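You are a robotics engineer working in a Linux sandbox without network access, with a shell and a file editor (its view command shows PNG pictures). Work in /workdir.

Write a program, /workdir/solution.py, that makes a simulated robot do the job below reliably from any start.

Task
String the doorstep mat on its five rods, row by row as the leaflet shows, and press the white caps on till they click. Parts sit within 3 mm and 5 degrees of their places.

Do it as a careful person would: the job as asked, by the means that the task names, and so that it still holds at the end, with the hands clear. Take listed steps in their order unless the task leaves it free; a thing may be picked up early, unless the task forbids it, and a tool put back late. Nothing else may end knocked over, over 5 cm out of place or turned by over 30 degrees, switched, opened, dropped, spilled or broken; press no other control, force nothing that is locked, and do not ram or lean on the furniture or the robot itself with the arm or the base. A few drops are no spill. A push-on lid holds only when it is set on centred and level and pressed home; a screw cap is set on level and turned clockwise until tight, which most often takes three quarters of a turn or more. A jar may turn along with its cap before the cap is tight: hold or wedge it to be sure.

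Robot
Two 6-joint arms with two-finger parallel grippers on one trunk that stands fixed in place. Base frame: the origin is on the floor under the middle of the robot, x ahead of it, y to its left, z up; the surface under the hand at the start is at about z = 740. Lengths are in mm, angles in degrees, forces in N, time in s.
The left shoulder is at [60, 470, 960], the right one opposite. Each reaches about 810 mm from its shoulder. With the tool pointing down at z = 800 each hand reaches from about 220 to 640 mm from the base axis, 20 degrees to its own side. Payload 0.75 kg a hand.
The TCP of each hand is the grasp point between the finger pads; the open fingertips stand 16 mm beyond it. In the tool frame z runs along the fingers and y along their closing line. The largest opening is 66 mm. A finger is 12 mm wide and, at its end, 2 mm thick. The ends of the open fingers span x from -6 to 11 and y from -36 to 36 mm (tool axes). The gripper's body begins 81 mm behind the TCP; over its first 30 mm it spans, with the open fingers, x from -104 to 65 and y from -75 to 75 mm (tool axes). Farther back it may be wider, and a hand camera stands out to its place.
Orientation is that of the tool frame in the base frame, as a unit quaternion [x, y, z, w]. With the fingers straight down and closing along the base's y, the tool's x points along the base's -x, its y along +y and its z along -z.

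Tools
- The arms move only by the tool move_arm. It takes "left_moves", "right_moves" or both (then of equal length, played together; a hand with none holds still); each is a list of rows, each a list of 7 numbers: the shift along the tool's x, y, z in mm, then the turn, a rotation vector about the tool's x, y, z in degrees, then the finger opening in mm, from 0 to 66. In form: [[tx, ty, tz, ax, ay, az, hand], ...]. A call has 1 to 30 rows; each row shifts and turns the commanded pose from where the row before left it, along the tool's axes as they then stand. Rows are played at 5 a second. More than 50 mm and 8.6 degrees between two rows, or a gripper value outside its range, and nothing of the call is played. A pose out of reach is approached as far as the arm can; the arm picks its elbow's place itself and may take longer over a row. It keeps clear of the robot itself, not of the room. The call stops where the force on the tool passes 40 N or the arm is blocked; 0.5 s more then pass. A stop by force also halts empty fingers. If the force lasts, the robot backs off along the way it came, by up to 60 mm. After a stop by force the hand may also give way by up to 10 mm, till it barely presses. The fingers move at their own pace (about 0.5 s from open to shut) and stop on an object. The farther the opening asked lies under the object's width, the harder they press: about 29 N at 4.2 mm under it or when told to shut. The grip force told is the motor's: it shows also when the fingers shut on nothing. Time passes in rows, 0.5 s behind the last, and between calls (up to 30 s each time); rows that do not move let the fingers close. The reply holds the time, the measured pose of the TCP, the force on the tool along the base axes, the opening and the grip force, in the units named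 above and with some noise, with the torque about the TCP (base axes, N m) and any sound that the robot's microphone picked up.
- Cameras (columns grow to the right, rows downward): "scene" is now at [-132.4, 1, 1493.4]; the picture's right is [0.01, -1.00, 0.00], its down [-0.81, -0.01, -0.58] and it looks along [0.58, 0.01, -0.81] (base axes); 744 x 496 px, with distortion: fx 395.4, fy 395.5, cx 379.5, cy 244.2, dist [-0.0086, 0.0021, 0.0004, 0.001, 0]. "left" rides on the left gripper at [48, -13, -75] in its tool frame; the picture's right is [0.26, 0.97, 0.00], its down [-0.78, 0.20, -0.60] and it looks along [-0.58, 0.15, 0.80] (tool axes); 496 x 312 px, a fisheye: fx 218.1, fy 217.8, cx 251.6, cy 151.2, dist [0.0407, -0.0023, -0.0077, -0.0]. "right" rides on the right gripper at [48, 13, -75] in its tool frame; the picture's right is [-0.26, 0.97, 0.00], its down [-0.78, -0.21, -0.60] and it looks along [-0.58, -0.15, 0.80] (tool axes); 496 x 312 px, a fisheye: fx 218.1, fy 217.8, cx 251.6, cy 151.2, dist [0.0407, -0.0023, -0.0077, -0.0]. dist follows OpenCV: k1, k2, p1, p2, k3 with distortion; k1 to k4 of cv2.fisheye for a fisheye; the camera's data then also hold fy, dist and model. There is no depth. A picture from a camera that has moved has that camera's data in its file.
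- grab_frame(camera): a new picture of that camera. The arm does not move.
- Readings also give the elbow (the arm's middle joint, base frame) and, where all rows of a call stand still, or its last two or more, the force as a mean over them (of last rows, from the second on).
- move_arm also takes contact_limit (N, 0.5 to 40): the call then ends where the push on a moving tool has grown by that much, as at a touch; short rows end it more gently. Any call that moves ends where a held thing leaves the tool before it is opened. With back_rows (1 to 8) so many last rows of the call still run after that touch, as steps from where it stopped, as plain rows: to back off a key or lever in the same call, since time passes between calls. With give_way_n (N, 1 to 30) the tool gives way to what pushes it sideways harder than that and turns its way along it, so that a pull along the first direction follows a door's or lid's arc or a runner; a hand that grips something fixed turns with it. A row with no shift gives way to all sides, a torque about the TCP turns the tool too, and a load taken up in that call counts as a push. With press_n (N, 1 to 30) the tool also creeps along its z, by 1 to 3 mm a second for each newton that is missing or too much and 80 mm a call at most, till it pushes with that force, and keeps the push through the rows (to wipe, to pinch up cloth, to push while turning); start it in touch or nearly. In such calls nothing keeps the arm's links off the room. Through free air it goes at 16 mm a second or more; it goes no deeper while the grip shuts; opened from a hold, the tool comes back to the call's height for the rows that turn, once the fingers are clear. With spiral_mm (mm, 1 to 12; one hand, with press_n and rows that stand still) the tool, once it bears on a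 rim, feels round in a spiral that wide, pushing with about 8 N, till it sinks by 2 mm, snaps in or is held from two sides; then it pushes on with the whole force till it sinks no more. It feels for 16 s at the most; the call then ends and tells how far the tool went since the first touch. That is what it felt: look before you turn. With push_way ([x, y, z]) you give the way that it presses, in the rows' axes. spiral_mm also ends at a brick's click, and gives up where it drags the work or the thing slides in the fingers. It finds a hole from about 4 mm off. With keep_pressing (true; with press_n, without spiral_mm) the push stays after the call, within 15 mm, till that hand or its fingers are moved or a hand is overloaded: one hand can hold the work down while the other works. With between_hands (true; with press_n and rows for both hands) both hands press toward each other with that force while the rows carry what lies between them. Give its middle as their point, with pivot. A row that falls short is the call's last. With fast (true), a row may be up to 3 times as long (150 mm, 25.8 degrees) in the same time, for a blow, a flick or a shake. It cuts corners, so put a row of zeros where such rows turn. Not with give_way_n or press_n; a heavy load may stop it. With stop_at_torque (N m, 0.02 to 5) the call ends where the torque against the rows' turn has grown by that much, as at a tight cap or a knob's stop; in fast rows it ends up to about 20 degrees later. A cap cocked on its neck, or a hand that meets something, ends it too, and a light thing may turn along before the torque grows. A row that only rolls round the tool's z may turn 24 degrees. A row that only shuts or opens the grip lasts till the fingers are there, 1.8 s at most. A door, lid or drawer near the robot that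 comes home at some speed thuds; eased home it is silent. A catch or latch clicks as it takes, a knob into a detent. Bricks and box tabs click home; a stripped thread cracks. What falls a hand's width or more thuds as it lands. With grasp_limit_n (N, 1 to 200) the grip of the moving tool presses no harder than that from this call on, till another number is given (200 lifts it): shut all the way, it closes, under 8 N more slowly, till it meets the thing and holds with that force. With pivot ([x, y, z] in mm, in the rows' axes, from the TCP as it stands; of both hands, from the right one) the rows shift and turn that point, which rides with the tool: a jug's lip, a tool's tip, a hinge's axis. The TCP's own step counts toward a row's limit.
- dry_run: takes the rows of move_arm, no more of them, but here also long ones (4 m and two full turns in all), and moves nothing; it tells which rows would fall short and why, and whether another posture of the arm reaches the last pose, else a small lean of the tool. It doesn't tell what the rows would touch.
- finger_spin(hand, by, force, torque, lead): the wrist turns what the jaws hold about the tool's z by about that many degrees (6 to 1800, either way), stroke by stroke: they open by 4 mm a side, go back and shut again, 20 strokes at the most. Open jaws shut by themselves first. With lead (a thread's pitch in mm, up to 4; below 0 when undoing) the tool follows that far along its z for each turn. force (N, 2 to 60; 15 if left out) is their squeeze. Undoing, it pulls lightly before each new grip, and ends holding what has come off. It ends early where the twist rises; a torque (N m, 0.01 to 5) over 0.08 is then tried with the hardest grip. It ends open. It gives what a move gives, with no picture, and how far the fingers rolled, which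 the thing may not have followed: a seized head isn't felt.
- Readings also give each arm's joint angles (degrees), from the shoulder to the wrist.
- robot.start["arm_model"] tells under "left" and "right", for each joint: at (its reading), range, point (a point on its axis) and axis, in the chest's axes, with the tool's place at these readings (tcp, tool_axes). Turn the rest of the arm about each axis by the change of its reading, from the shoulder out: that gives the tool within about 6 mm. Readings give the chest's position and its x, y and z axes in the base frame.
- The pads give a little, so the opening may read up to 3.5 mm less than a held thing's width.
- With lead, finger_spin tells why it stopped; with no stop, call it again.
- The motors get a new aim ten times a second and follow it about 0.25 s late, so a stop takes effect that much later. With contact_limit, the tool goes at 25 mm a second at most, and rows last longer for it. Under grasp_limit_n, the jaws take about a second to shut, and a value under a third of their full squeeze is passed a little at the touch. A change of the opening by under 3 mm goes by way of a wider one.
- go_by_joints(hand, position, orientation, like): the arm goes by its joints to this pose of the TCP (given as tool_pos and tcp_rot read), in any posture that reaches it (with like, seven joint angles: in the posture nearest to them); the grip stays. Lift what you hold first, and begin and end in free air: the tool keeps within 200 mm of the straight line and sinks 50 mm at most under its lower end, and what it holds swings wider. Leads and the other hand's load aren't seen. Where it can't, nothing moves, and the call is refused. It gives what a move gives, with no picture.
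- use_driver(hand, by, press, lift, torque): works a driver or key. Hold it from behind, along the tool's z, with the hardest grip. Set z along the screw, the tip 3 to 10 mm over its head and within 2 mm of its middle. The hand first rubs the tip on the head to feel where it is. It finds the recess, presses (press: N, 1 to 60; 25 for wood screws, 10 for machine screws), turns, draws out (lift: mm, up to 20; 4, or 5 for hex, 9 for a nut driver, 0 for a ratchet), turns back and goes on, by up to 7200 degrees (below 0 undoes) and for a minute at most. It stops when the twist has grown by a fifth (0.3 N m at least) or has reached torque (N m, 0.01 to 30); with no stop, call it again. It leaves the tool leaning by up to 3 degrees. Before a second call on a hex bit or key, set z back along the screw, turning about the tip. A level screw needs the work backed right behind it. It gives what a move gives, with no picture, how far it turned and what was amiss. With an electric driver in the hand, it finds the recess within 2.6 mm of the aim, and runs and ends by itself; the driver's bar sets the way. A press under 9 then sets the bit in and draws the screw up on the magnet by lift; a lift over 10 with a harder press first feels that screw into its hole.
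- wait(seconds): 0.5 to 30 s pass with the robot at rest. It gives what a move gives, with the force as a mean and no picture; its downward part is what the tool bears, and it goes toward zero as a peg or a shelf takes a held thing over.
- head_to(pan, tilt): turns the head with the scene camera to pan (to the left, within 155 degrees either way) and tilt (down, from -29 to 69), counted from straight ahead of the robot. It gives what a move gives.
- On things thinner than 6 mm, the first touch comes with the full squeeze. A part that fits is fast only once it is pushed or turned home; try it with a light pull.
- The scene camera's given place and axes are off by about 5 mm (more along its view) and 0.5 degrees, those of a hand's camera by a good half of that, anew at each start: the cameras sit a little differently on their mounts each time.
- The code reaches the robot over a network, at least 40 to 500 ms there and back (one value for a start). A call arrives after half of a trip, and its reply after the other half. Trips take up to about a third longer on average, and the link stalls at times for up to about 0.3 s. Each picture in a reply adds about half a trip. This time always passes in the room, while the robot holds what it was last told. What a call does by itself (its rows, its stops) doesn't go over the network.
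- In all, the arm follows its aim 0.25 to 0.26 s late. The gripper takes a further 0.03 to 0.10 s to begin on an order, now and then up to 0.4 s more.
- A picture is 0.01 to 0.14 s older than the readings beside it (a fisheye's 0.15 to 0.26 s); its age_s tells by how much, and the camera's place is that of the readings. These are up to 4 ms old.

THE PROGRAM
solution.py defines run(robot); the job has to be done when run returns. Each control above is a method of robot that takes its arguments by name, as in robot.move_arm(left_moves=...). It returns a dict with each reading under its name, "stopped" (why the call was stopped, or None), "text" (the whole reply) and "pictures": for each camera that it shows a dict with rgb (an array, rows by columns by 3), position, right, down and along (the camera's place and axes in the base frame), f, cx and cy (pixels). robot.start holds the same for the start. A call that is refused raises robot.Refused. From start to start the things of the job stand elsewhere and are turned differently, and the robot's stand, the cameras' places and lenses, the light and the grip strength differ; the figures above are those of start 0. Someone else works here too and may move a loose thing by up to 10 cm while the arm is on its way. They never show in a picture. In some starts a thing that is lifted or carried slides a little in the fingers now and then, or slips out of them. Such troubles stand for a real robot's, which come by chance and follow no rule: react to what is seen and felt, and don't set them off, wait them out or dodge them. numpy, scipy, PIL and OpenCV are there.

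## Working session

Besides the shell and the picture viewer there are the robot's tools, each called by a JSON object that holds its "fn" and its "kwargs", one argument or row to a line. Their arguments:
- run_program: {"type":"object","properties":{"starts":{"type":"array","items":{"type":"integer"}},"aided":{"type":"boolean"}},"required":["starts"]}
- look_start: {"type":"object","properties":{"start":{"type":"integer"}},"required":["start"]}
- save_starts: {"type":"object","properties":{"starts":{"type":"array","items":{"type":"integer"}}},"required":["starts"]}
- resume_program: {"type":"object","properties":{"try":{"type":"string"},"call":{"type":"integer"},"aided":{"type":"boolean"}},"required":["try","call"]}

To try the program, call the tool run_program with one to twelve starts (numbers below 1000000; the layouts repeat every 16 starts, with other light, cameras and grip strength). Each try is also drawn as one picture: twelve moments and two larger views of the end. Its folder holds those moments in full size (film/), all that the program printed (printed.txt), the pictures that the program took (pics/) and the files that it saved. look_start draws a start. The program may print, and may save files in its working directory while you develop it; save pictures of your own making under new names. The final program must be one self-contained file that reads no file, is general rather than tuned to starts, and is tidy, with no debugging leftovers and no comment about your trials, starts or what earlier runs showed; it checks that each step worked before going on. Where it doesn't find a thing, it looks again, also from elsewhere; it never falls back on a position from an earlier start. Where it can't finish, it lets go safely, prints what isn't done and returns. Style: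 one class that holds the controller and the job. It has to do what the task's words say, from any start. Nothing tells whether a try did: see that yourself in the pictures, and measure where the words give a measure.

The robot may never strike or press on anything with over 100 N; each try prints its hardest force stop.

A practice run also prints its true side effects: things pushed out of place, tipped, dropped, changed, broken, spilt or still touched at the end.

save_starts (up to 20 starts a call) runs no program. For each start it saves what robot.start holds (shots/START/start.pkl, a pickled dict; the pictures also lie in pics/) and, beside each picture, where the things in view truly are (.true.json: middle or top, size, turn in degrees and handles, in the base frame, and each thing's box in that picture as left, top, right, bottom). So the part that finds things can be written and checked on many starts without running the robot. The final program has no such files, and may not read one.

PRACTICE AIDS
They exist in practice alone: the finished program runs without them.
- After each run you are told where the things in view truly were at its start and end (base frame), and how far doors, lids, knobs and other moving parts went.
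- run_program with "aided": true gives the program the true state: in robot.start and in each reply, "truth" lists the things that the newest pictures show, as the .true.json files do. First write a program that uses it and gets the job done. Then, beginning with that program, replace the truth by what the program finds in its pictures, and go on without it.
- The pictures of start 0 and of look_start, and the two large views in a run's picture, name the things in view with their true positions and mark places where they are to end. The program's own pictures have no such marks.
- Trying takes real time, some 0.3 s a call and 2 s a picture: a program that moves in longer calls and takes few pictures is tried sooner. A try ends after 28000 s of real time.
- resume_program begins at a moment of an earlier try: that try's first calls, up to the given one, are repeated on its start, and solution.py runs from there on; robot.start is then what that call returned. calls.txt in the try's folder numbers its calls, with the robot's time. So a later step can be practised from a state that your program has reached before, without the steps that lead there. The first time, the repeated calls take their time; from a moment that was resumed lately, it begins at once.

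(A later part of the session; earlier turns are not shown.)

```bash
cd /workdir/dev; ls; wc -l src/*.py; cat src/1_head.py
```

```text
base0.py
build.py
cal0.py
cal_009_start33.p
cal_009_start35.p
cal_009_start36.p
cal_009_start37.p
cal_009_start38.p
cal_009_start39.p
cal_009_start41.p
cal_009_start42.p
cal_009_start43.p
cal_009_start45.p
cal_009_start46.p
cal_009_start47.p
cam.py
design.py
exp1.py
exp2.py
exp3.py
exp4.py
fitmodel.py
fric.py
geo.py
geo2.py
kin.py
known0.py
lay.py
lib.py
mini.py
mont.py
ortho.py
rec.py
show.py
src
t.py
tacc.py
tbias.py
tcal.py
thand.py
tkeep.py
tplan.py
tplay.py
tres.py
truepose.py
tseat.py
  153 src/1_head.py
   90 src/2_shapes.py
  215 src/3_vision.py
  170 src/4_find.py
   91 src/5_space.py
  171 src/6_plan.py
  521 src/7_job.py
 1411 total
"""Strings the doorstep mat on its five rods and presses the caps on.

Lengths are in mm, angles in degrees, poses are 4 x 4 matrices in the base frame.
"""
from contextlib import suppress
from functools import lru_cache
from itertools import product
from types import SimpleNamespace as Record

import cv2
import numpy as np
from numpy.linalg import inv, norm
from scipy import ndimage
from scipy.spatial import ConvexHull
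from scipy.spatial.transform import Rotation

X, Y, Z = np.eye(3)


# ---------------------------------------------------------------- poses

def shift(x=0.0, y=0.0, z=0.0):
    pose = np.eye(4)
    pose[:3, 3] = x, y, z
    return pose


def turn(axis, angle):
    """A turn about the axis 'x', 'y' or 'z'."""
    i, j = {'x': (1, 2), 'y': (2, 0), 'z': (0, 1)}[axis]
    cos, sin = np.cos(np.radians(angle)), np.sin(np.radians(angle))
    pose = np.eye(4)
    pose[i, i], pose[i, j], pose[j, i], pose[j, j] = cos, -sin, sin, cos
    return pose


def nudge(pose, step):
    """The pose shifted by step[:3] and turned on the spot by the rotation vector step[3:]."""
    moved = shift(*(pose[:3, 3] + step[:3]))
    moved[:3, :3] = cv2.Rodrigues(np.radians(step[3:]))[0] @ pose[:3, :3]
    return moved


def step_between(start, end):
    """The step for which nudge(start, step) is end."""
    spin = Rotation.from_matrix(end[:3, :3] @ start[:3, :3].T).as_rotvec(degrees=True)
    return np.r_[end[:3, 3] - start[:3, 3], spin]


def unlike(poses, other):
    """How differently each of the poses is turned than the other, from 0 to 2.8."""
    return norm(poses[:, :3, :3] - other[:3, :3], axis=(1, 2))


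def carry(pose, points):
    return points @ pose[:3, :3].T + pose[:3, 3]


def unit(vectors):
    return vectors / (norm(vectors, axis=-1, keepdims=True) + 1e-12)


def pointing(yaw, lean):
    """The tool pointing down, its tip swung by lean toward the heading yaw, its camera beneath."""
    return turn('z', yaw) @ turn('y', 180 - lean)


# ---------------------------------------------------------------- arms

JOINT_AXES = 'zyyzyz'
JOINT_PLACES = [shift(), shift(), shift(59.55, 0, 300), shift(z=300), shift(), shift(z=199.8)]
JOINT_RANGE = np.array([[-120, -85, 20, -165, 16, -168], [120, 66, 165, 165, 112, 168]])

# What sets an arm's true pose apart from its readings, and how large that usually is: the
# joints' zeros, their sag, the stand of the shoulder and the seat of the hand's camera.
ZERO, SAG, STAND, SEAT = (slice(i, i + 6) for i in (0, 6, 12, 18))
ARM_SPREAD = np.array([2, 1, 1, 4, 4, 4] + [0.01, 0.5, 0.5, 1, 1, 0.01]
                      + [8, 8, 6, 0.8, 0.8, 0.01] + [3, 3, 4, 0.4, 0.4, 0.4])
HEAD_SPREAD = np.array([8, 8, 8, 0.7, 0.7, 0.7])
NO_ERROR = np.zeros(len(ARM_SPREAD))


def chain(base, joints):
    """The frames behind the six joints; the last is the tool's."""
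    frames = []
    for place, axis, angle in zip(JOINT_PLACES, JOINT_AXES, joints):
        base = base @ place @ turn(axis, angle)
        frames.append(base)
    return np.array(frames)


def jacobian(frames, point):
    """The step of a point on the hand for one degree of each joint."""
    axes = frames[range(6), :3, ['xyz'.index(axis) for axis in JOINT_AXES]]
    return np.vstack([np.radians(np.cross(axes, point - frames[:, :3, 3])).T, axes.T])


def joint_errors(joints, error):
    frames = chain(np.eye(4), joints)
    levers = -np.degrees(jacobian(frames, carry(frames[-1], -110 * Z))[2]) / 1000
    return error[ZERO] + error[SAG] * levers


def arm_frames(arm, joints, error):
    return chain(nudge(arm.shoulder, error[STAND]), joints + joint_errors(joints, error))


def true_joints(arm, tools):
    """The true joint angles for one or many tool poses, or as near them as the arm is long."""
    tools = inv(nudge(arm.shoulder, arm.error[STAND])) @ tools
    x, y, z = np.moveaxis(tools[..., :3, 3] - JOINT_PLACES[5][2, 3] * tools[..., :3, 2], -1, 0)
    upper, fore = norm(JOINT_PLACES[2][:3, 3]), JOINT_PLACES[3][2, 3]
    crook = np.arctan2(JOINT_PLACES[2][0, 3], JOINT_PLACES[2][2, 3])
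    bend = np.arccos(np.clip((x * x + y * y + z * z - upper ** 2 - fore ** 2) / (2 * upper * fore), -1, 1))
    waist = np.arctan2(y, x)
    dip = np.arctan2(np.hypot(x, y), z) - np.arctan2(fore * np.sin(bend), upper + fore * np.cos(bend)) + bend
    side = np.stack([-np.sin(waist), np.cos(waist), 0 * waist], -1)
    along = np.stack([np.cos(waist) * np.sin(dip), np.sin(waist) * np.sin(dip), np.cos(dip)], -1)
    wrist = np.stack([np.cross(side, along), side, along], -2) @ tools[..., :3, :3]
    return np.degrees(np.stack([waist, dip - bend - crook, bend + crook,
                                np.arctan2(wrist[..., 1, 2], wrist[..., 0, 2]),
                                np.arccos(np.clip(wrist[..., 2, 2], -1, 1)),
                                np.arctan2(wrist[..., 2, 1], -wrist[..., 2, 0])], -1))


def solve_joints(arm, tool):
    """The joint readings at which the tool truly is at this pose."""
    joints = true_joints(arm, tool)
    return joints - joint_errors(joints - arm.error[ZERO], arm.error)


def strain(arm, tools):
    """How near to its limits the arm comes at one or many tool poses; infinite beyond them."""
    joints = true_joints(arm, tools) - arm.error[ZERO]
    spare = np.minimum(joints - JOINT_RANGE[0], JOINT_RANGE[1] - joints)
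    squeeze = np.maximum(1 - spare / [10, 10, 25, 10, 12, 10], 0)
    return np.where(spare.min(-1) > 0, 6 * (squeeze ** 2).sum(-1), np.inf)


def tool_steps(arm, aims):
    """The tool's steps, each along its own axes, from each of these joint angles to the next."""
    tools = [chain(arm.shoulder, joints)[-1] for joints in aims]
    return np.array([step_between(np.eye(4), inv(start) @ end) for start, end in zip(tools, tools[1:])])


def sharpen(arm, joints, tool):
    """Joint readings refined by the tool pose that was read with them."""
    frames = chain(arm.shoulder, joints)
    weight = 1 / np.array([0.1, 0.1, 0.1, 0.06, 0.06, 0.06])
    slope = jacobian(frames, tool[:3, 3]) * weight[:, None]
    miss = step_between(frames[-1], tool) * weight
    return joints + np.linalg.solve(slope.T @ slope + np.eye(6) / 0.06 ** 2, slope.T @ miss)
```

```bash
cd /workdir/dev; cat src/7_job.py
```

```text
# ---------------------------------------------------------------- the job

# How far a joint's command leads its reading while it turns forward and while it turns backward.
LEAD_FORWARD = np.array([0.07, 0.5, 0.2, 0.1, 0.1, 0.1])
LEAD_BACKWARD = np.array([-0.07, -1.8, -0.2, -0.1, -0.1, -0.1])

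# Poses of the left hand as x, y, z, yaw and lean; the right hand's are their mirror images.
PARK = (250, 520, 1050, 0, 0)
TOUR = [(350, 300, 980, -20, -20), (410, 240, 920, -50, -20), (370, 360, 880, -30, -10), (380, 220, 880, -30, -10),
        (280, 130, 930, 20, 0), (380, 150, 900, 70, 10), (400, 300, 900, 40, -15), (430, 130, 930, -10, 0),
        (390, 110, 880, -140, -20), (360, 260, 890, -90, 10), (420, 400, 920, -90, 30), (400, 530, 890, -130, 0),
        (430, 450, 920, -160, 15), (380, 300, 1000, -60, 15), (420, 150, 970, -30, 20), (480, 110, 990, -55, 30),
        (556, 180, 990, -90, 35), (520, 40, 990, -75, 40)]


class Setback(Exception):
    """A step did not work."""


class MatJob:
    """Controls the robot and strings the mat."""

    def __init__(self, robot):
        self.robot = robot
        self.head = Record(name='scene', error=np.zeros(6), spread=HEAD_SPREAD)
        self.arms = [Record(name=name, side=side, shoulder=shift(60, 470 * side, 960), error=NO_ERROR, spread=ARM_SPREAD,
                            signs=np.array([-side, 1, 1, -side, 1, -side]), lead=np.zeros(6), opening=66,
                            part=None, hold=None, load=np.zeros((0, 3)))
                     for name, side in (('left', 1), ('right', -1))]
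        self.note(robot.start)
        for arm in self.arms:
            arm.mount = inv(arm.read_tool) @ camera_pose(robot.start['pictures'][arm.name])
        self.jig, self.scene = None, None
        self.loose, self.filled, self.open = [], [], []
        self.false_finds, self.laid_down = [], np.zeros(3)

    # ------------------------------------------------------------ moving

    def note(self, reply):
        """Takes over the readings of a reply."""
        self.reply = reply
        for arm in self.arms:
            arm.read_tool = shift(*reply[f'{arm.name}_tool_pos'])
            arm.read_tool[:3, :3] = Rotation.from_quat(reply[f'{arm.name}_tcp_rot']).as_matrix()
            arm.joints = sharpen(arm, np.delete(reply[f'{arm.name}_joint angles'], 2) * arm.signs, arm.read_tool)
            arm.width, arm.push = reply[f'{arm.name}_grip_width'], reply[f'{arm.name}_wrist_force'][2]

    def tool(self, arm):
        return arm_frames(arm, arm.joints, arm.error)[-1]

    def follow(self, arm, path, pace=45, rest=0, **options):
        """Moves the arm through these joint readings, at so many mm a row, and rests for some rows."""
        aims, at = [arm.joints + arm.lead], arm.joints
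        dev = (arm.name, arm.joints, arm.lead, pace, rest, arm.part is not None, path)  #D
        for joints in path:
            moving = abs(joints - at) > (LEAD_FORWARD - LEAD_BACKWARD) / 8
            lead = np.where(moving, np.where(joints > at, LEAD_FORWARD, LEAD_BACKWARD), arm.lead)
            if lead[1] != arm.lead[1] or (pace > 30 and len(aims) > 1):
                aims.append(at + lead)
            for count in range(1, 200):
                leg = np.linspace(at, joints, count + 1) + lead
                steps = tool_steps(arm, leg)
                if norm(steps[:, :3], axis=1).max() < pace and norm(steps[:, 3:], axis=1).max() < 7.5:
                    break
            aims += list(leg[1:])
            at, arm.lead = joints, lead
        rows = [[*map(float, step), float(arm.opening)] for step in tool_steps(arm, aims + aims[-1:] * rest)]
        for first in range(0, len(rows), 30):
            self.note(self.robot.move_arm(**{f'{arm.name}_moves': rows[first:first + 30]}, **options))
            stopped = self.reply['stopped'] or ('approached as far as' in self.reply['text'] and 'out of reach')
            if stopped:
                arm.lead = np.zeros(6)
                say('STOP', [line[:300] for line in self.reply['text'].split('\n') if 'row' in line])  #D
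            if arm.part and arm.width < 14:
                kind = arm.part.kind
                self.set_hold(arm, None, None)
                raise Setback(f'the {kind} slipped out of the fingers')
            if stopped:
                raise Setback(f'the {arm.name} arm stopped: {stopped}')
        MOVES.append((*dev, arm.lead, arm.joints, arm.push))  #D

    def glide(self, arm, tool, pace=8, **options):
        """Moves the tool along a straight line."""
        start = self.tool(arm)
        step = step_between(start, tool)
        count = 1 + int(norm(step[:3]) / max(15, pace))
        self.follow(arm, [np.clip(solve_joints(arm, nudge(start, step * (i + 1) / count)), *JOINT_RANGE)
                          for i in range(count)], pace, **options)
        say('    glide', step[:3], 'miss', step_between(tool, self.tool(arm)), 'F', np.array(self.reply[arm.name + '_wrist_force']), 'w', arm.width, 'q3', arm.joints[2])  #D

    def settle(self, arm, tool, tolerance):
        """Moves the tool to a pose and corrects it till it is within the tolerance sideways."""
        for _ in range(5):
            self.glide(arm, tool, 5)
            miss = step_between(tool, self.tool(arm))
            if norm(miss[:2]) < tolerance and abs(miss[2]) < 2.5 * tolerance:
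                break

    def set_fingers(self, arm, opening):
        arm.opening = min(opening, 66)
        self.follow(arm, [], rest=3)

    def maps(self):
        return height_maps(self.jig, self.loose + self.filled)

    def clear_above(self, arm, tool):
        """The nearest pose above this one in which the hand is free, as far as the arm reaches."""
        rise = np.clip(3 - headroom(self.maps(), arm, solve_joints(arm, tool), arm.opening or arm.width, arm.load)[-1], 0, 250)
        tools = np.array([shift(z=up) @ tool for up in np.linspace(0, rise, 12)])
        return tools[np.isfinite(strain(arm, tools[1:])).cumprod().sum()]

    def travel(self, arm, tool):
        """Lifts the hand clear and takes it through free air to this pose."""
        above = self.clear_above(arm, self.tool(arm))
        if above[2, 3] > self.tool(arm)[2, 3] + 5:
            self.glide(arm, above, 14)
        path = find_path(self.maps(), arm, solve_joints(arm, tool))
        if path is None:
            raise Setback(f'the {arm.name} arm has no free way')
        self.follow(arm, path, rest=2)
        say('    travel', tool[:3, 3], 'miss', step_between(tool, self.tool(arm)), 'w', arm.width)  #D

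    def station(self, arm, x, y, z, yaw, lean):
        return shift(x, y * arm.side, z) @ pointing(yaw * arm.side, lean)

    # ------------------------------------------------------------ looking

    def look(self, owner):
        return make_view(self.robot.grab_frame(camera=owner.name)['pictures'][owner.name], owner)

    def locate_jig(self):
        for pan, tilt in [(0, 50), (0, 42), (15, 50), (-15, 50), (0, 58)]:
            self.robot.head_to(pan=pan, tilt=tilt)
            self.scene = self.look(self.head)
            self.head.tint = wood_tint([self.scene], level_grid(range(320, 640, 10), range(-300, 300, 10), BOARD_TOP))
            self.jig = find_jig(self.scene)
            if self.jig is not None:
                return
        raise Setback('the rods are not to be seen')

    def calibrate(self):
        """Shows the table to all cameras and works out where arms, rods and parts truly are."""
        for arm in self.arms:
            self.follow(arm, [solve_joints(arm, self.station(arm, *PARK))])
        self.locate_jig()
        self.open = mat_slots(self.jig)
        self.take_stock(self.scene, 0.3)
        views = [self.scene]
        for arm in self.arms:
            own = []
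            for stop in TOUR:
                self.follow(arm, [solve_joints(arm, self.station(arm, *stop))], rest=2)
                own.append(self.look(arm))
            self.follow(arm, [solve_joints(arm, self.station(arm, *PARK))])
            arm.tint = wood_tint(own, carry(self.jig, level_grid(range(-400, 401, 20), range(60, 240, 20), -30)))
            arm.error = rough_errors(arm, own[:8], self.loose)
            views += own
        marks = [part for part in self.loose if inset(BOARD, self.jig, spine(part)).min() > 15 and part.pose[2, 2] > 0.9]
        for part in marks:
            part.expected = rested(part.shape, shift(*part.pose[:3, 3]) @ turn('z', heading(part.pose[:3, 0])), self.jig)
            part.firm = firmness([30, 30, 0.05, 0.05, 0.05, 30])
        jig = Record(shape=JIG, pose=self.jig, expected=self.jig, firm=firmness([30, 30, 0.3, 0.02, 0.02, 30]))
        adjust(views, marks + [jig], [12, 10, 8, 8, 6, 6, 4, 4, 3, 2, 2, 2])
        self.jig = jig.pose
        self.open = mat_slots(self.jig)
        for view in views:
            self.take_stock(view, 0.3)
        say('jig', self.jig[:3, 3], 'parts', len(self.loose))  #D

    def missing(self, kind):
        return sum(slot.kind == kind for slot in self.open) > sum(part.kind == kind for part in self.loose)

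    def patch(self, part):
        return sample(self.scene.smooth, project(self.scene, spine(part))[None])

    def forget(self, part):
        self.loose = [other for other in self.loose if other is not part]

    def take_stock(self, view, least):
        """Adds the parts that are missing and that the view shows with at least this score."""
        kinds = [kind for kind in SHAPES if self.missing(kind)]
        height = max([slot.pose[2, 3] + slot.shape.height / 2 - JIG_TOP for slot in self.filled], default=0)
        found = find_parts(view, self.jig, kinds, height) if kinds else []
        for part in found:
            part.score /= 3 ** sum(norm(part.pose[:2, 3] - place[:2]) < 10 for place in self.false_finds)
        for part in sorted(found, key=lambda part: -part.score):
            if part.score > least and self.missing(part.kind) and all(gap(part, other) > -8 for other in self.loose + self.filled):
                part.patch = self.patch(part)
                self.loose.append(part)
                say('  found', part.kind, part.pose[:3, 3], part.score, view.owner.name)  #D

    def park(self, arm):
        if norm(step_between(self.tool(arm), self.station(arm, *PARK))) > 30:
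            self.travel(arm, self.station(arm, *PARK))

    def survey(self):
        """Clears the head's view, takes a picture and forgets the parts whose spots have changed."""
        for arm in self.arms:
            self.park(arm)
        self.scene = self.look(self.head)
        say('  changes', np.array([abs(self.patch(part) - part.patch).max(2).mean() for part in self.loose] + [0]))  #D
        self.loose = [part for part in self.loose if abs(self.patch(part) - part.patch).max(2).mean() < 15]

    def look_at(self, arm, point, distances, like):
        """A picture of a point from the free pose that is most like the given one, or None."""
        tools = np.array([shift(*point) @ pointing(yaw, lean) @ shift(z=-distance)
                          for yaw, lean, distance in product(range(0, 360, 15), (-15, 5, 20, 35, 50), distances)])
        costs = strain(arm, tools) + 2 * unlike(tools, like) + norm(tools[:, :3, 3] - point, axis=1) / 30
        maps, arm.opening = self.maps(), 66
        for tool in tools[np.argsort(costs)][:np.isfinite(costs).sum()]:
            if headroom(maps, arm, solve_joints(arm, tool), arm.opening)[-1] > 0:
                self.travel(arm, tool)
                return self.look(arm)
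        return None

    def nearer_arm(self, point):
        """The arm on the point's side, with the other one out of its way."""
        self.park(self.arms[int(point[1] >= 0)])
        return self.arms[int(point[1] < 0)]

    def search(self, kinds):
        """Looks over the table with the hands' cameras till no part of these kinds is missing."""
        for x, y in [(120, -60), (-120, -60), (0, 130), (-250, 150), (-290, -120), (-450, 40), (-430, 220),
                     (250, 150), (290, -120), (450, 40), (430, 220)]:
            if any(self.missing(kind) for kind in kinds):
                point = carry(self.jig, np.array([x, y, -15]))
                arm = self.nearer_arm(point)
                view = self.look_at(arm, point, (150, 200, 250), pointing(heading(point - arm.shoulder[:3, 3]), -15))
                say('  search', point, view is not None)  #D
                if view:
                    self.take_stock(view, 0.2)

    def inspect(self, arm, part, like):
        """Measures a part from close by, and from other sides too unless it plainly stands upright."""
        views = []
        for swing in (0, 80, -80):
            views += filter(None, [self.look_at(arm, part.pose[:3, 3], (70, 110, 160, 210), turn('z', swing) @ like)])
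            if not views:
                break
            fit = measure_loose(views, part.shape, part.pose, self.jig, len(views))
            share = np.mean([colour_share(view, part.shape, fit.pose) for view in views])
            say('  inspect', part.kind, fit.pose[:3, 3], step_between(part.pose, fit.pose)[:3], 'up', fit.pose[2, 2], np.array(fit.scores), share)  #D
            KEEP.append((len(CALLS) - 1, part.kind, fit.pose))  #D
            plain = fit.pose[2, 2] > 0.995 and fit.scores[0] > 0.6
            if share > 0.25 and (plain or len(views) > 1 and np.mean(fit.scores) > 0.45):
                part.pose = fit.pose
                return
            if share < 0.05:
                break
        self.forget(part)
        self.false_finds.append(part.pose[:3, 3])
        raise Setback(f'the {part.kind} is not where it was seen')

    def measure_held(self, arm):
        """Measures how the part sits in the fingers, and gives its pose."""
        view, shape = self.look(arm), arm.part.shape
        fit = fit_pose([view], shape, view.tool @ arm.hold, firmness([1.5, 0.7, 1.5, 0.7, 3, 0.7], view.tool))
        if fit.scores[0] < 0.6:
            starts = [view.tool @ shift(x, 0, z) @ turn('y', pitch) @ arm.hold
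                      for x, z, pitch in product((-7, 0, 7), (-4, 4), range(-36, 37, 12))]
            fits = [fit_pose([view], shape, start, firmness([5, 0.7, 5, 0.7, 8, 0.7], view.tool)) for start in starts]
            fit = max(fits + [fit], key=lambda other: other.scores[0] + 0.08 * (other is fit))
        say('  held', step_between(arm.hold, inv(view.tool) @ fit.pose), fit.scores[0], 'at', fit.pose[:3, 3])  #D
        KEEP.append((len(CALLS) - 1, arm.part.kind, fit.pose))  #D
        self.set_hold(arm, arm.part, inv(view.tool) @ fit.pose)
        return fit.pose

    def sits(self, slot, view):
        """Whether the view shows the slot's part in its place."""
        fit = fit_pose([view], slot.shape, slot.pose, firmness([1, 1, 2, 0.5, 0.5, 0.5]), radii=(4, 3, 2, 2))
        share = 0.5 if slot.kind == 'cap' else colour_share(view, slot.shape, fit.pose)
        say('  sits', slot.kind, view.owner.name, fit.pose[:3, 3] - slot.pose[:3, 3], fit.scores[0], share)  #D
        return norm(fit.pose[:3, 3] - slot.pose[:3, 3]) < 3 and fit.scores[0] + share / 2 > 0.75

    def is_filled(self, slot):
        """Whether the slot's part is in place; a hand looks too if the head sees what was not expected."""
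        filled = self.sits(slot, self.scene)
        if filled != slot.served:
            point = slot.pose[:3, 3]
            view = self.look_at(self.nearer_arm(point), point, (110, 160, 210), pointing(0, 35))
            filled = self.sits(slot, view) if view else filled
        slot.served = False
        return filled

    # ------------------------------------------------------------ handling parts

    def set_hold(self, arm, part, hold):
        """Notes which part the hand holds, and its pose in the tool's frame."""
        arm.part, arm.hold = part, hold
        arm.load = carry(hold, part_skin(part.kind)) if part else np.zeros((0, 3))

    def descend(self, arm, tool, height):
        """Comes down in stages to this height above a pose, correcting the course at each, or to a touch."""
        for _ in range(12):
            above = self.tool(arm)[2, 3] - tool[2, 3]
            if above < height + 3:
                break
            aside = norm(self.tool(arm)[:2, 3] - tool[:2, 3])
            self.glide(arm, shift(z=max(height, above - (8 if aside > 3 else 30))) @ tool)
            if arm.push > 12:
                break

    def pick(self, part, move):
        arm, take = move.arm, move.take
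        arm.opening = min(take.opening, 66)
        self.travel(arm, self.clear_above(arm, take.tool))
        self.descend(arm, take.tool, 30)
        self.follow(arm, [], rest=1)
        fit = fit_pose([self.look(arm)], part.shape, part.pose, firmness([1, 1, 0.5, 0.5, 0.5, 2]))
        change = step_between(part.pose, fit.pose)
        say('  near', change, fit.scores[0])  #D
        KEEP.append((len(CALLS) - 1, part.kind, fit.pose))  #D
        if fit.scores[0] < 0.35 or norm(change) > 6:
            self.forget(part)
            raise Setback(f'the {part.kind} has moved')
        tool = fit.pose @ inv(part.pose) @ take.tool
        self.settle(arm, shift(z=14) @ tool, 2)
        self.settle(arm, shift(z=1.5) @ tool, 1.2)
        self.set_fingers(arm, 0)
        self.forget(part)
        say('  gripped', arm.width, move.way.width)  #D
        if not -4 < arm.width - move.way.width < 6:
            self.set_fingers(arm, take.opening)
            raise Setback(f'the fingers did not close on the {part.kind}')
        self.set_hold(arm, part, shift(*carry(inv(self.tool(arm)), tool[:3, 3]) * [1, 0, 1]) @ inv(move.way.tool))
        self.glide(arm, self.clear_above(arm, self.tool(arm)), 10, rest=1)
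        self.measure_held(arm)

    def release(self, arm):
        """Opens the fingers a little; one that lies under the part is drawn out."""
        self.set_hold(arm, None, None)
        self.set_fingers(arm, arm.width + RELEASE)
        if abs(self.tool(arm)[2, 1]) > 0.5:
            self.glide(arm, self.tool(arm) @ shift(z=-45))

    def stance(self, arm, place, maps):
        """The best way to bring the part to a site as it now sits in the fingers."""
        way = Record(tool=inv(arm.hold), width=arm.width)
        tools, costs, bounds = (column[0] for column in appraise(arm, [way], place))
        detour = 2 * np.minimum(unlike(tools, self.tool(arm)), 0.5)
        return best_stance(maps, arm, way, place, tools, costs + detour, bounds + detour)

    def approach(self, arm, place, height):
        """Carries the part to this height over a site, measuring it again there; gives the stance taken."""
        for _ in range(3):
            stance = self.stance(arm, place, self.maps())
            if stance.cost == np.inf:
                break
            step = step_between(self.tool(arm), stance.tool)
            if norm(step[:2]) > 10 or norm(step[3:]) > 5 or step[2] > -height / 2:
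                self.travel(arm, self.clear_above(arm, stance.tool))
            self.descend(arm, stance.tool, height)
            self.follow(arm, [], rest=1)
            self.measure_held(arm)
            if norm(step_between(stance.tool, stance.pose @ inv(arm.hold))) < 5:
                stance.tool = stance.pose @ inv(arm.hold)
                return stance
        raise Setback(f'the {arm.part.kind} sits badly in the fingers')

    def set_down(self, arm, place):
        tool = self.approach(arm, place, 20).tool
        self.descend(arm, tool, 6)
        self.descend(arm, tool, -3)
        self.laid_down = carry(tool, arm.hold[:3, 3])
        self.release(arm)

    def put_away(self, arm):
        """Lays the held part on the board wherever that can be done."""
        shape, maps = arm.part.shape, self.maps()
        places = [rest_site(shape, spot.pose, self.jig)
                  for roll in (0, 90) for spot in free_spots(shape, self.jig, self.loose, roll)]
        self.set_down(arm, min(places, key=lambda place: self.stance(arm, place, maps).cost - 8 * place.poses[0, 2, 2]))

    def feed(self, arm, tool, slot):
        """Lowers the part over the rods' tips, and presses a cap till it clicks; tells whether it went on."""
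        depth = tool[2, 3] - self.tool(arm)[2, 3]
        for _ in range(20):
            self.glide(arm, shift(z=-depth - 4) @ tool if depth < 4 else shift(z=-4) @ self.tool(arm), 5)
            depth = tool[2, 3] - self.tool(arm)[2, 3]
            say('   depth', depth, 'snap' in self.reply['text'])  #D
            if slot.kind == 'cap' and 'snap' in self.reply['text']:
                slot.clicked = True
                return True
            if arm.push > (28 if slot.kind == 'cap' and depth > 7 else 8) or depth > (17 if slot.kind == 'cap' else 12):
                break
        self.follow(arm, [], rest=1)
        mouths = np.outer(slot.shape.holes, X) - slot.shape.height / 2 * Z
        pose = inv(slot.pose) @ self.measure_held(arm)
        misses = [carry(pose @ twin, mouths) - mouths - slot.depth * Z for twin in twins(slot.shape)]
        return abs(pose[2, 2]) > 0.98 and any(abs(miss[:, :2]).max() < 5 and -25 < miss[:, 2].max() < -6 for miss in misses)

    def string(self, arm, slot):
        """Sets the held part on its rods, feeling round if it misses, and takes it down as far as the hand can."""
        place = rod_site(slot)
        for probe in range(10):
            stance = self.approach(arm, place, 13)
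            tool = shift(*carry(turn('z', 137 * probe), 0.9 * np.sqrt(max(probe - 1, 0)) * X)) @ stance.tool
            say('  probe', probe, stance.cost, float(stance.depth))  #D
            tool = shift(*OFFSET(self, probe)) @ tool  #D
            self.settle(arm, shift(z=6) @ tool, 1.5)
            if self.feed(arm, tool, slot):
                self.descend(arm, shift(z=-stance.depth) @ stance.tool, 3)
                slot.served = True
                self.release(arm)
                return
            self.glide(arm, shift(z=20) @ tool)
        raise Setback(f'the {slot.kind} does not go on')

    def press_cap(self, slot):
        """Presses with the shut fingers on a cap that sits on its rod but was not heard to click."""
        place, maps = rod_site(slot), self.maps()
        ways = [Record(tool=shift(z=9) @ pointing(0, lean) @ shift(-7, 0, -16), width=0) for lean in (15, 30, 45)]
        stance, arm = min(((best_stance(maps, arm, way, place, *ends), arm) for arm in self.arms
                           for way, *ends in zip(ways, *appraise(arm, ways, place))), key=lambda pair: pair[0].cost)
        if stance.cost == np.inf:
            raise Setback('the cap is out of reach')
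        for other in self.arms:
            self.park(other)
        self.set_fingers(arm, 0)
        self.travel(arm, self.clear_above(arm, stance.tool))
        self.settle(arm, stance.tool, 1.5)
        for _ in range(12):
            self.glide(arm, shift(z=-4) @ self.tool(arm), 5)
            if 'snap' in self.reply['text'] or arm.push > 28:
                slot.clicked = slot.served = True
                return
        raise Setback('the cap was not pressed home')

    # ------------------------------------------------------------ the course of the work

    def choose(self, slot):
        """A part for the slot and its move: the one just laid ready, else the one most in the mat's way."""
        self.take_stock(self.scene, 0.2)
        if not any(part.kind == slot.kind for part in self.loose):
            self.take_stock(self.scene, 0.06)
        if not any(part.kind == slot.kind for part in self.loose):
            self.false_finds = []
            self.search([slot.kind])
        behind = Record(shape=SHAPES['edge strip'], pose=self.jig @ shift(y=-30))
        parts = [part for part in self.loose if part.kind == slot.kind]
        for part in sorted(parts, key=lambda part: (norm(part.pose[:3, 3] - self.laid_down) > 30, gap(part, behind))):
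            move = self.plan(part, slot)
            if move.cost < np.inf:
                return part, move
        raise Setback(f'no {slot.kind} is in sight and in reach')

    def plan(self, part, slot):
        return plan_move(self.arms, self.jig, part, slot, [other for other in self.loose + self.filled if other is not part])

    def advance(self, slot):
        """Looks how things stand and takes the next step toward filling the slot."""
        for arm in self.arms:
            if arm.part:
                self.put_away(arm)
        self.survey()
        if self.is_filled(slot):
            if slot.kind == 'cap' and not slot.clicked:
                self.press_cap(slot)
            else:
                self.filled.append(self.open.pop(0))
            return
        part, move = self.choose(slot)
        self.park(self.other(move.arm))
        self.inspect(move.arm, part, move.take.tool)
        move = self.plan(part, slot)
        if move.cost == np.inf:
            raise Setback(f'the {slot.kind} cannot be gripped as it lies')
        say('PLAN', slot.row, slot.kind, part.pose[:3, 3], move.arm.name, move.cost, move.target.purpose, move.way.tool[:3, 3], 'lean', int(np.degrees(np.arccos(-move.take.tool[2, 2]))), int(np.degrees(np.arccos(-move.give.tool[2, 2]))), 'depth', int(move.give.depth), 't', int(self.reply['t']))  #D
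        self.park(self.other(move.arm))
        self.pick(part, move)
        if move.target.purpose == 'rods':
            self.string(move.arm, slot)
        else:
            self.set_down(move.arm, move.target)

    def other(self, arm):
        return self.arms[arm is self.arms[0]]

    def work(self):
        """Fills the slots in their order; gives the reason if it has to stop short."""
        self.calibrate()
        self.search(SHAPES)
        reason = 'too many steps'
        while self.open and self.open[0].steps < 16:
            self.open[0].steps += 1
            try:
                self.advance(self.open[0])
            except (Setback, self.robot.Refused) as setback:
                reason = setback
                say('SETBACK', setback)  #D
        if self.open:
            raise Setback(reason)

    def let_go(self, arm):
        """Leaves nothing in the hand and takes it clear of the work."""
        try:
            if arm.part:
                self.put_away(arm)
            self.park(arm)
        except (Setback, self.robot.Refused):
            sink = headroom(self.maps(), arm, arm.joints, arm.width, arm.load)[0]
            with suppress(Setback, self.robot.Refused):
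                if arm.part:
                    self.descend(arm, shift(z=-sink) @ self.tool(arm), 0)
            with suppress(Setback, self.robot.Refused):
                self.release(arm)
                self.follow(arm, [arm.joints - [0, 20, 0, 0, 0, 0]], 20)

    def run(self):
        try:
            self.work()
        except (Setback, self.robot.Refused) as setback:
            undone = ', '.join(f'{slot.kind} of row {slot.row}' for slot in self.open) or 'the whole mat'
            print(f'Not done: {undone} ({setback}).')
        if self.jig is not None:
            for arm in self.arms:
                self.let_go(arm)


def run(robot):
    MatJob(robot).run()
```

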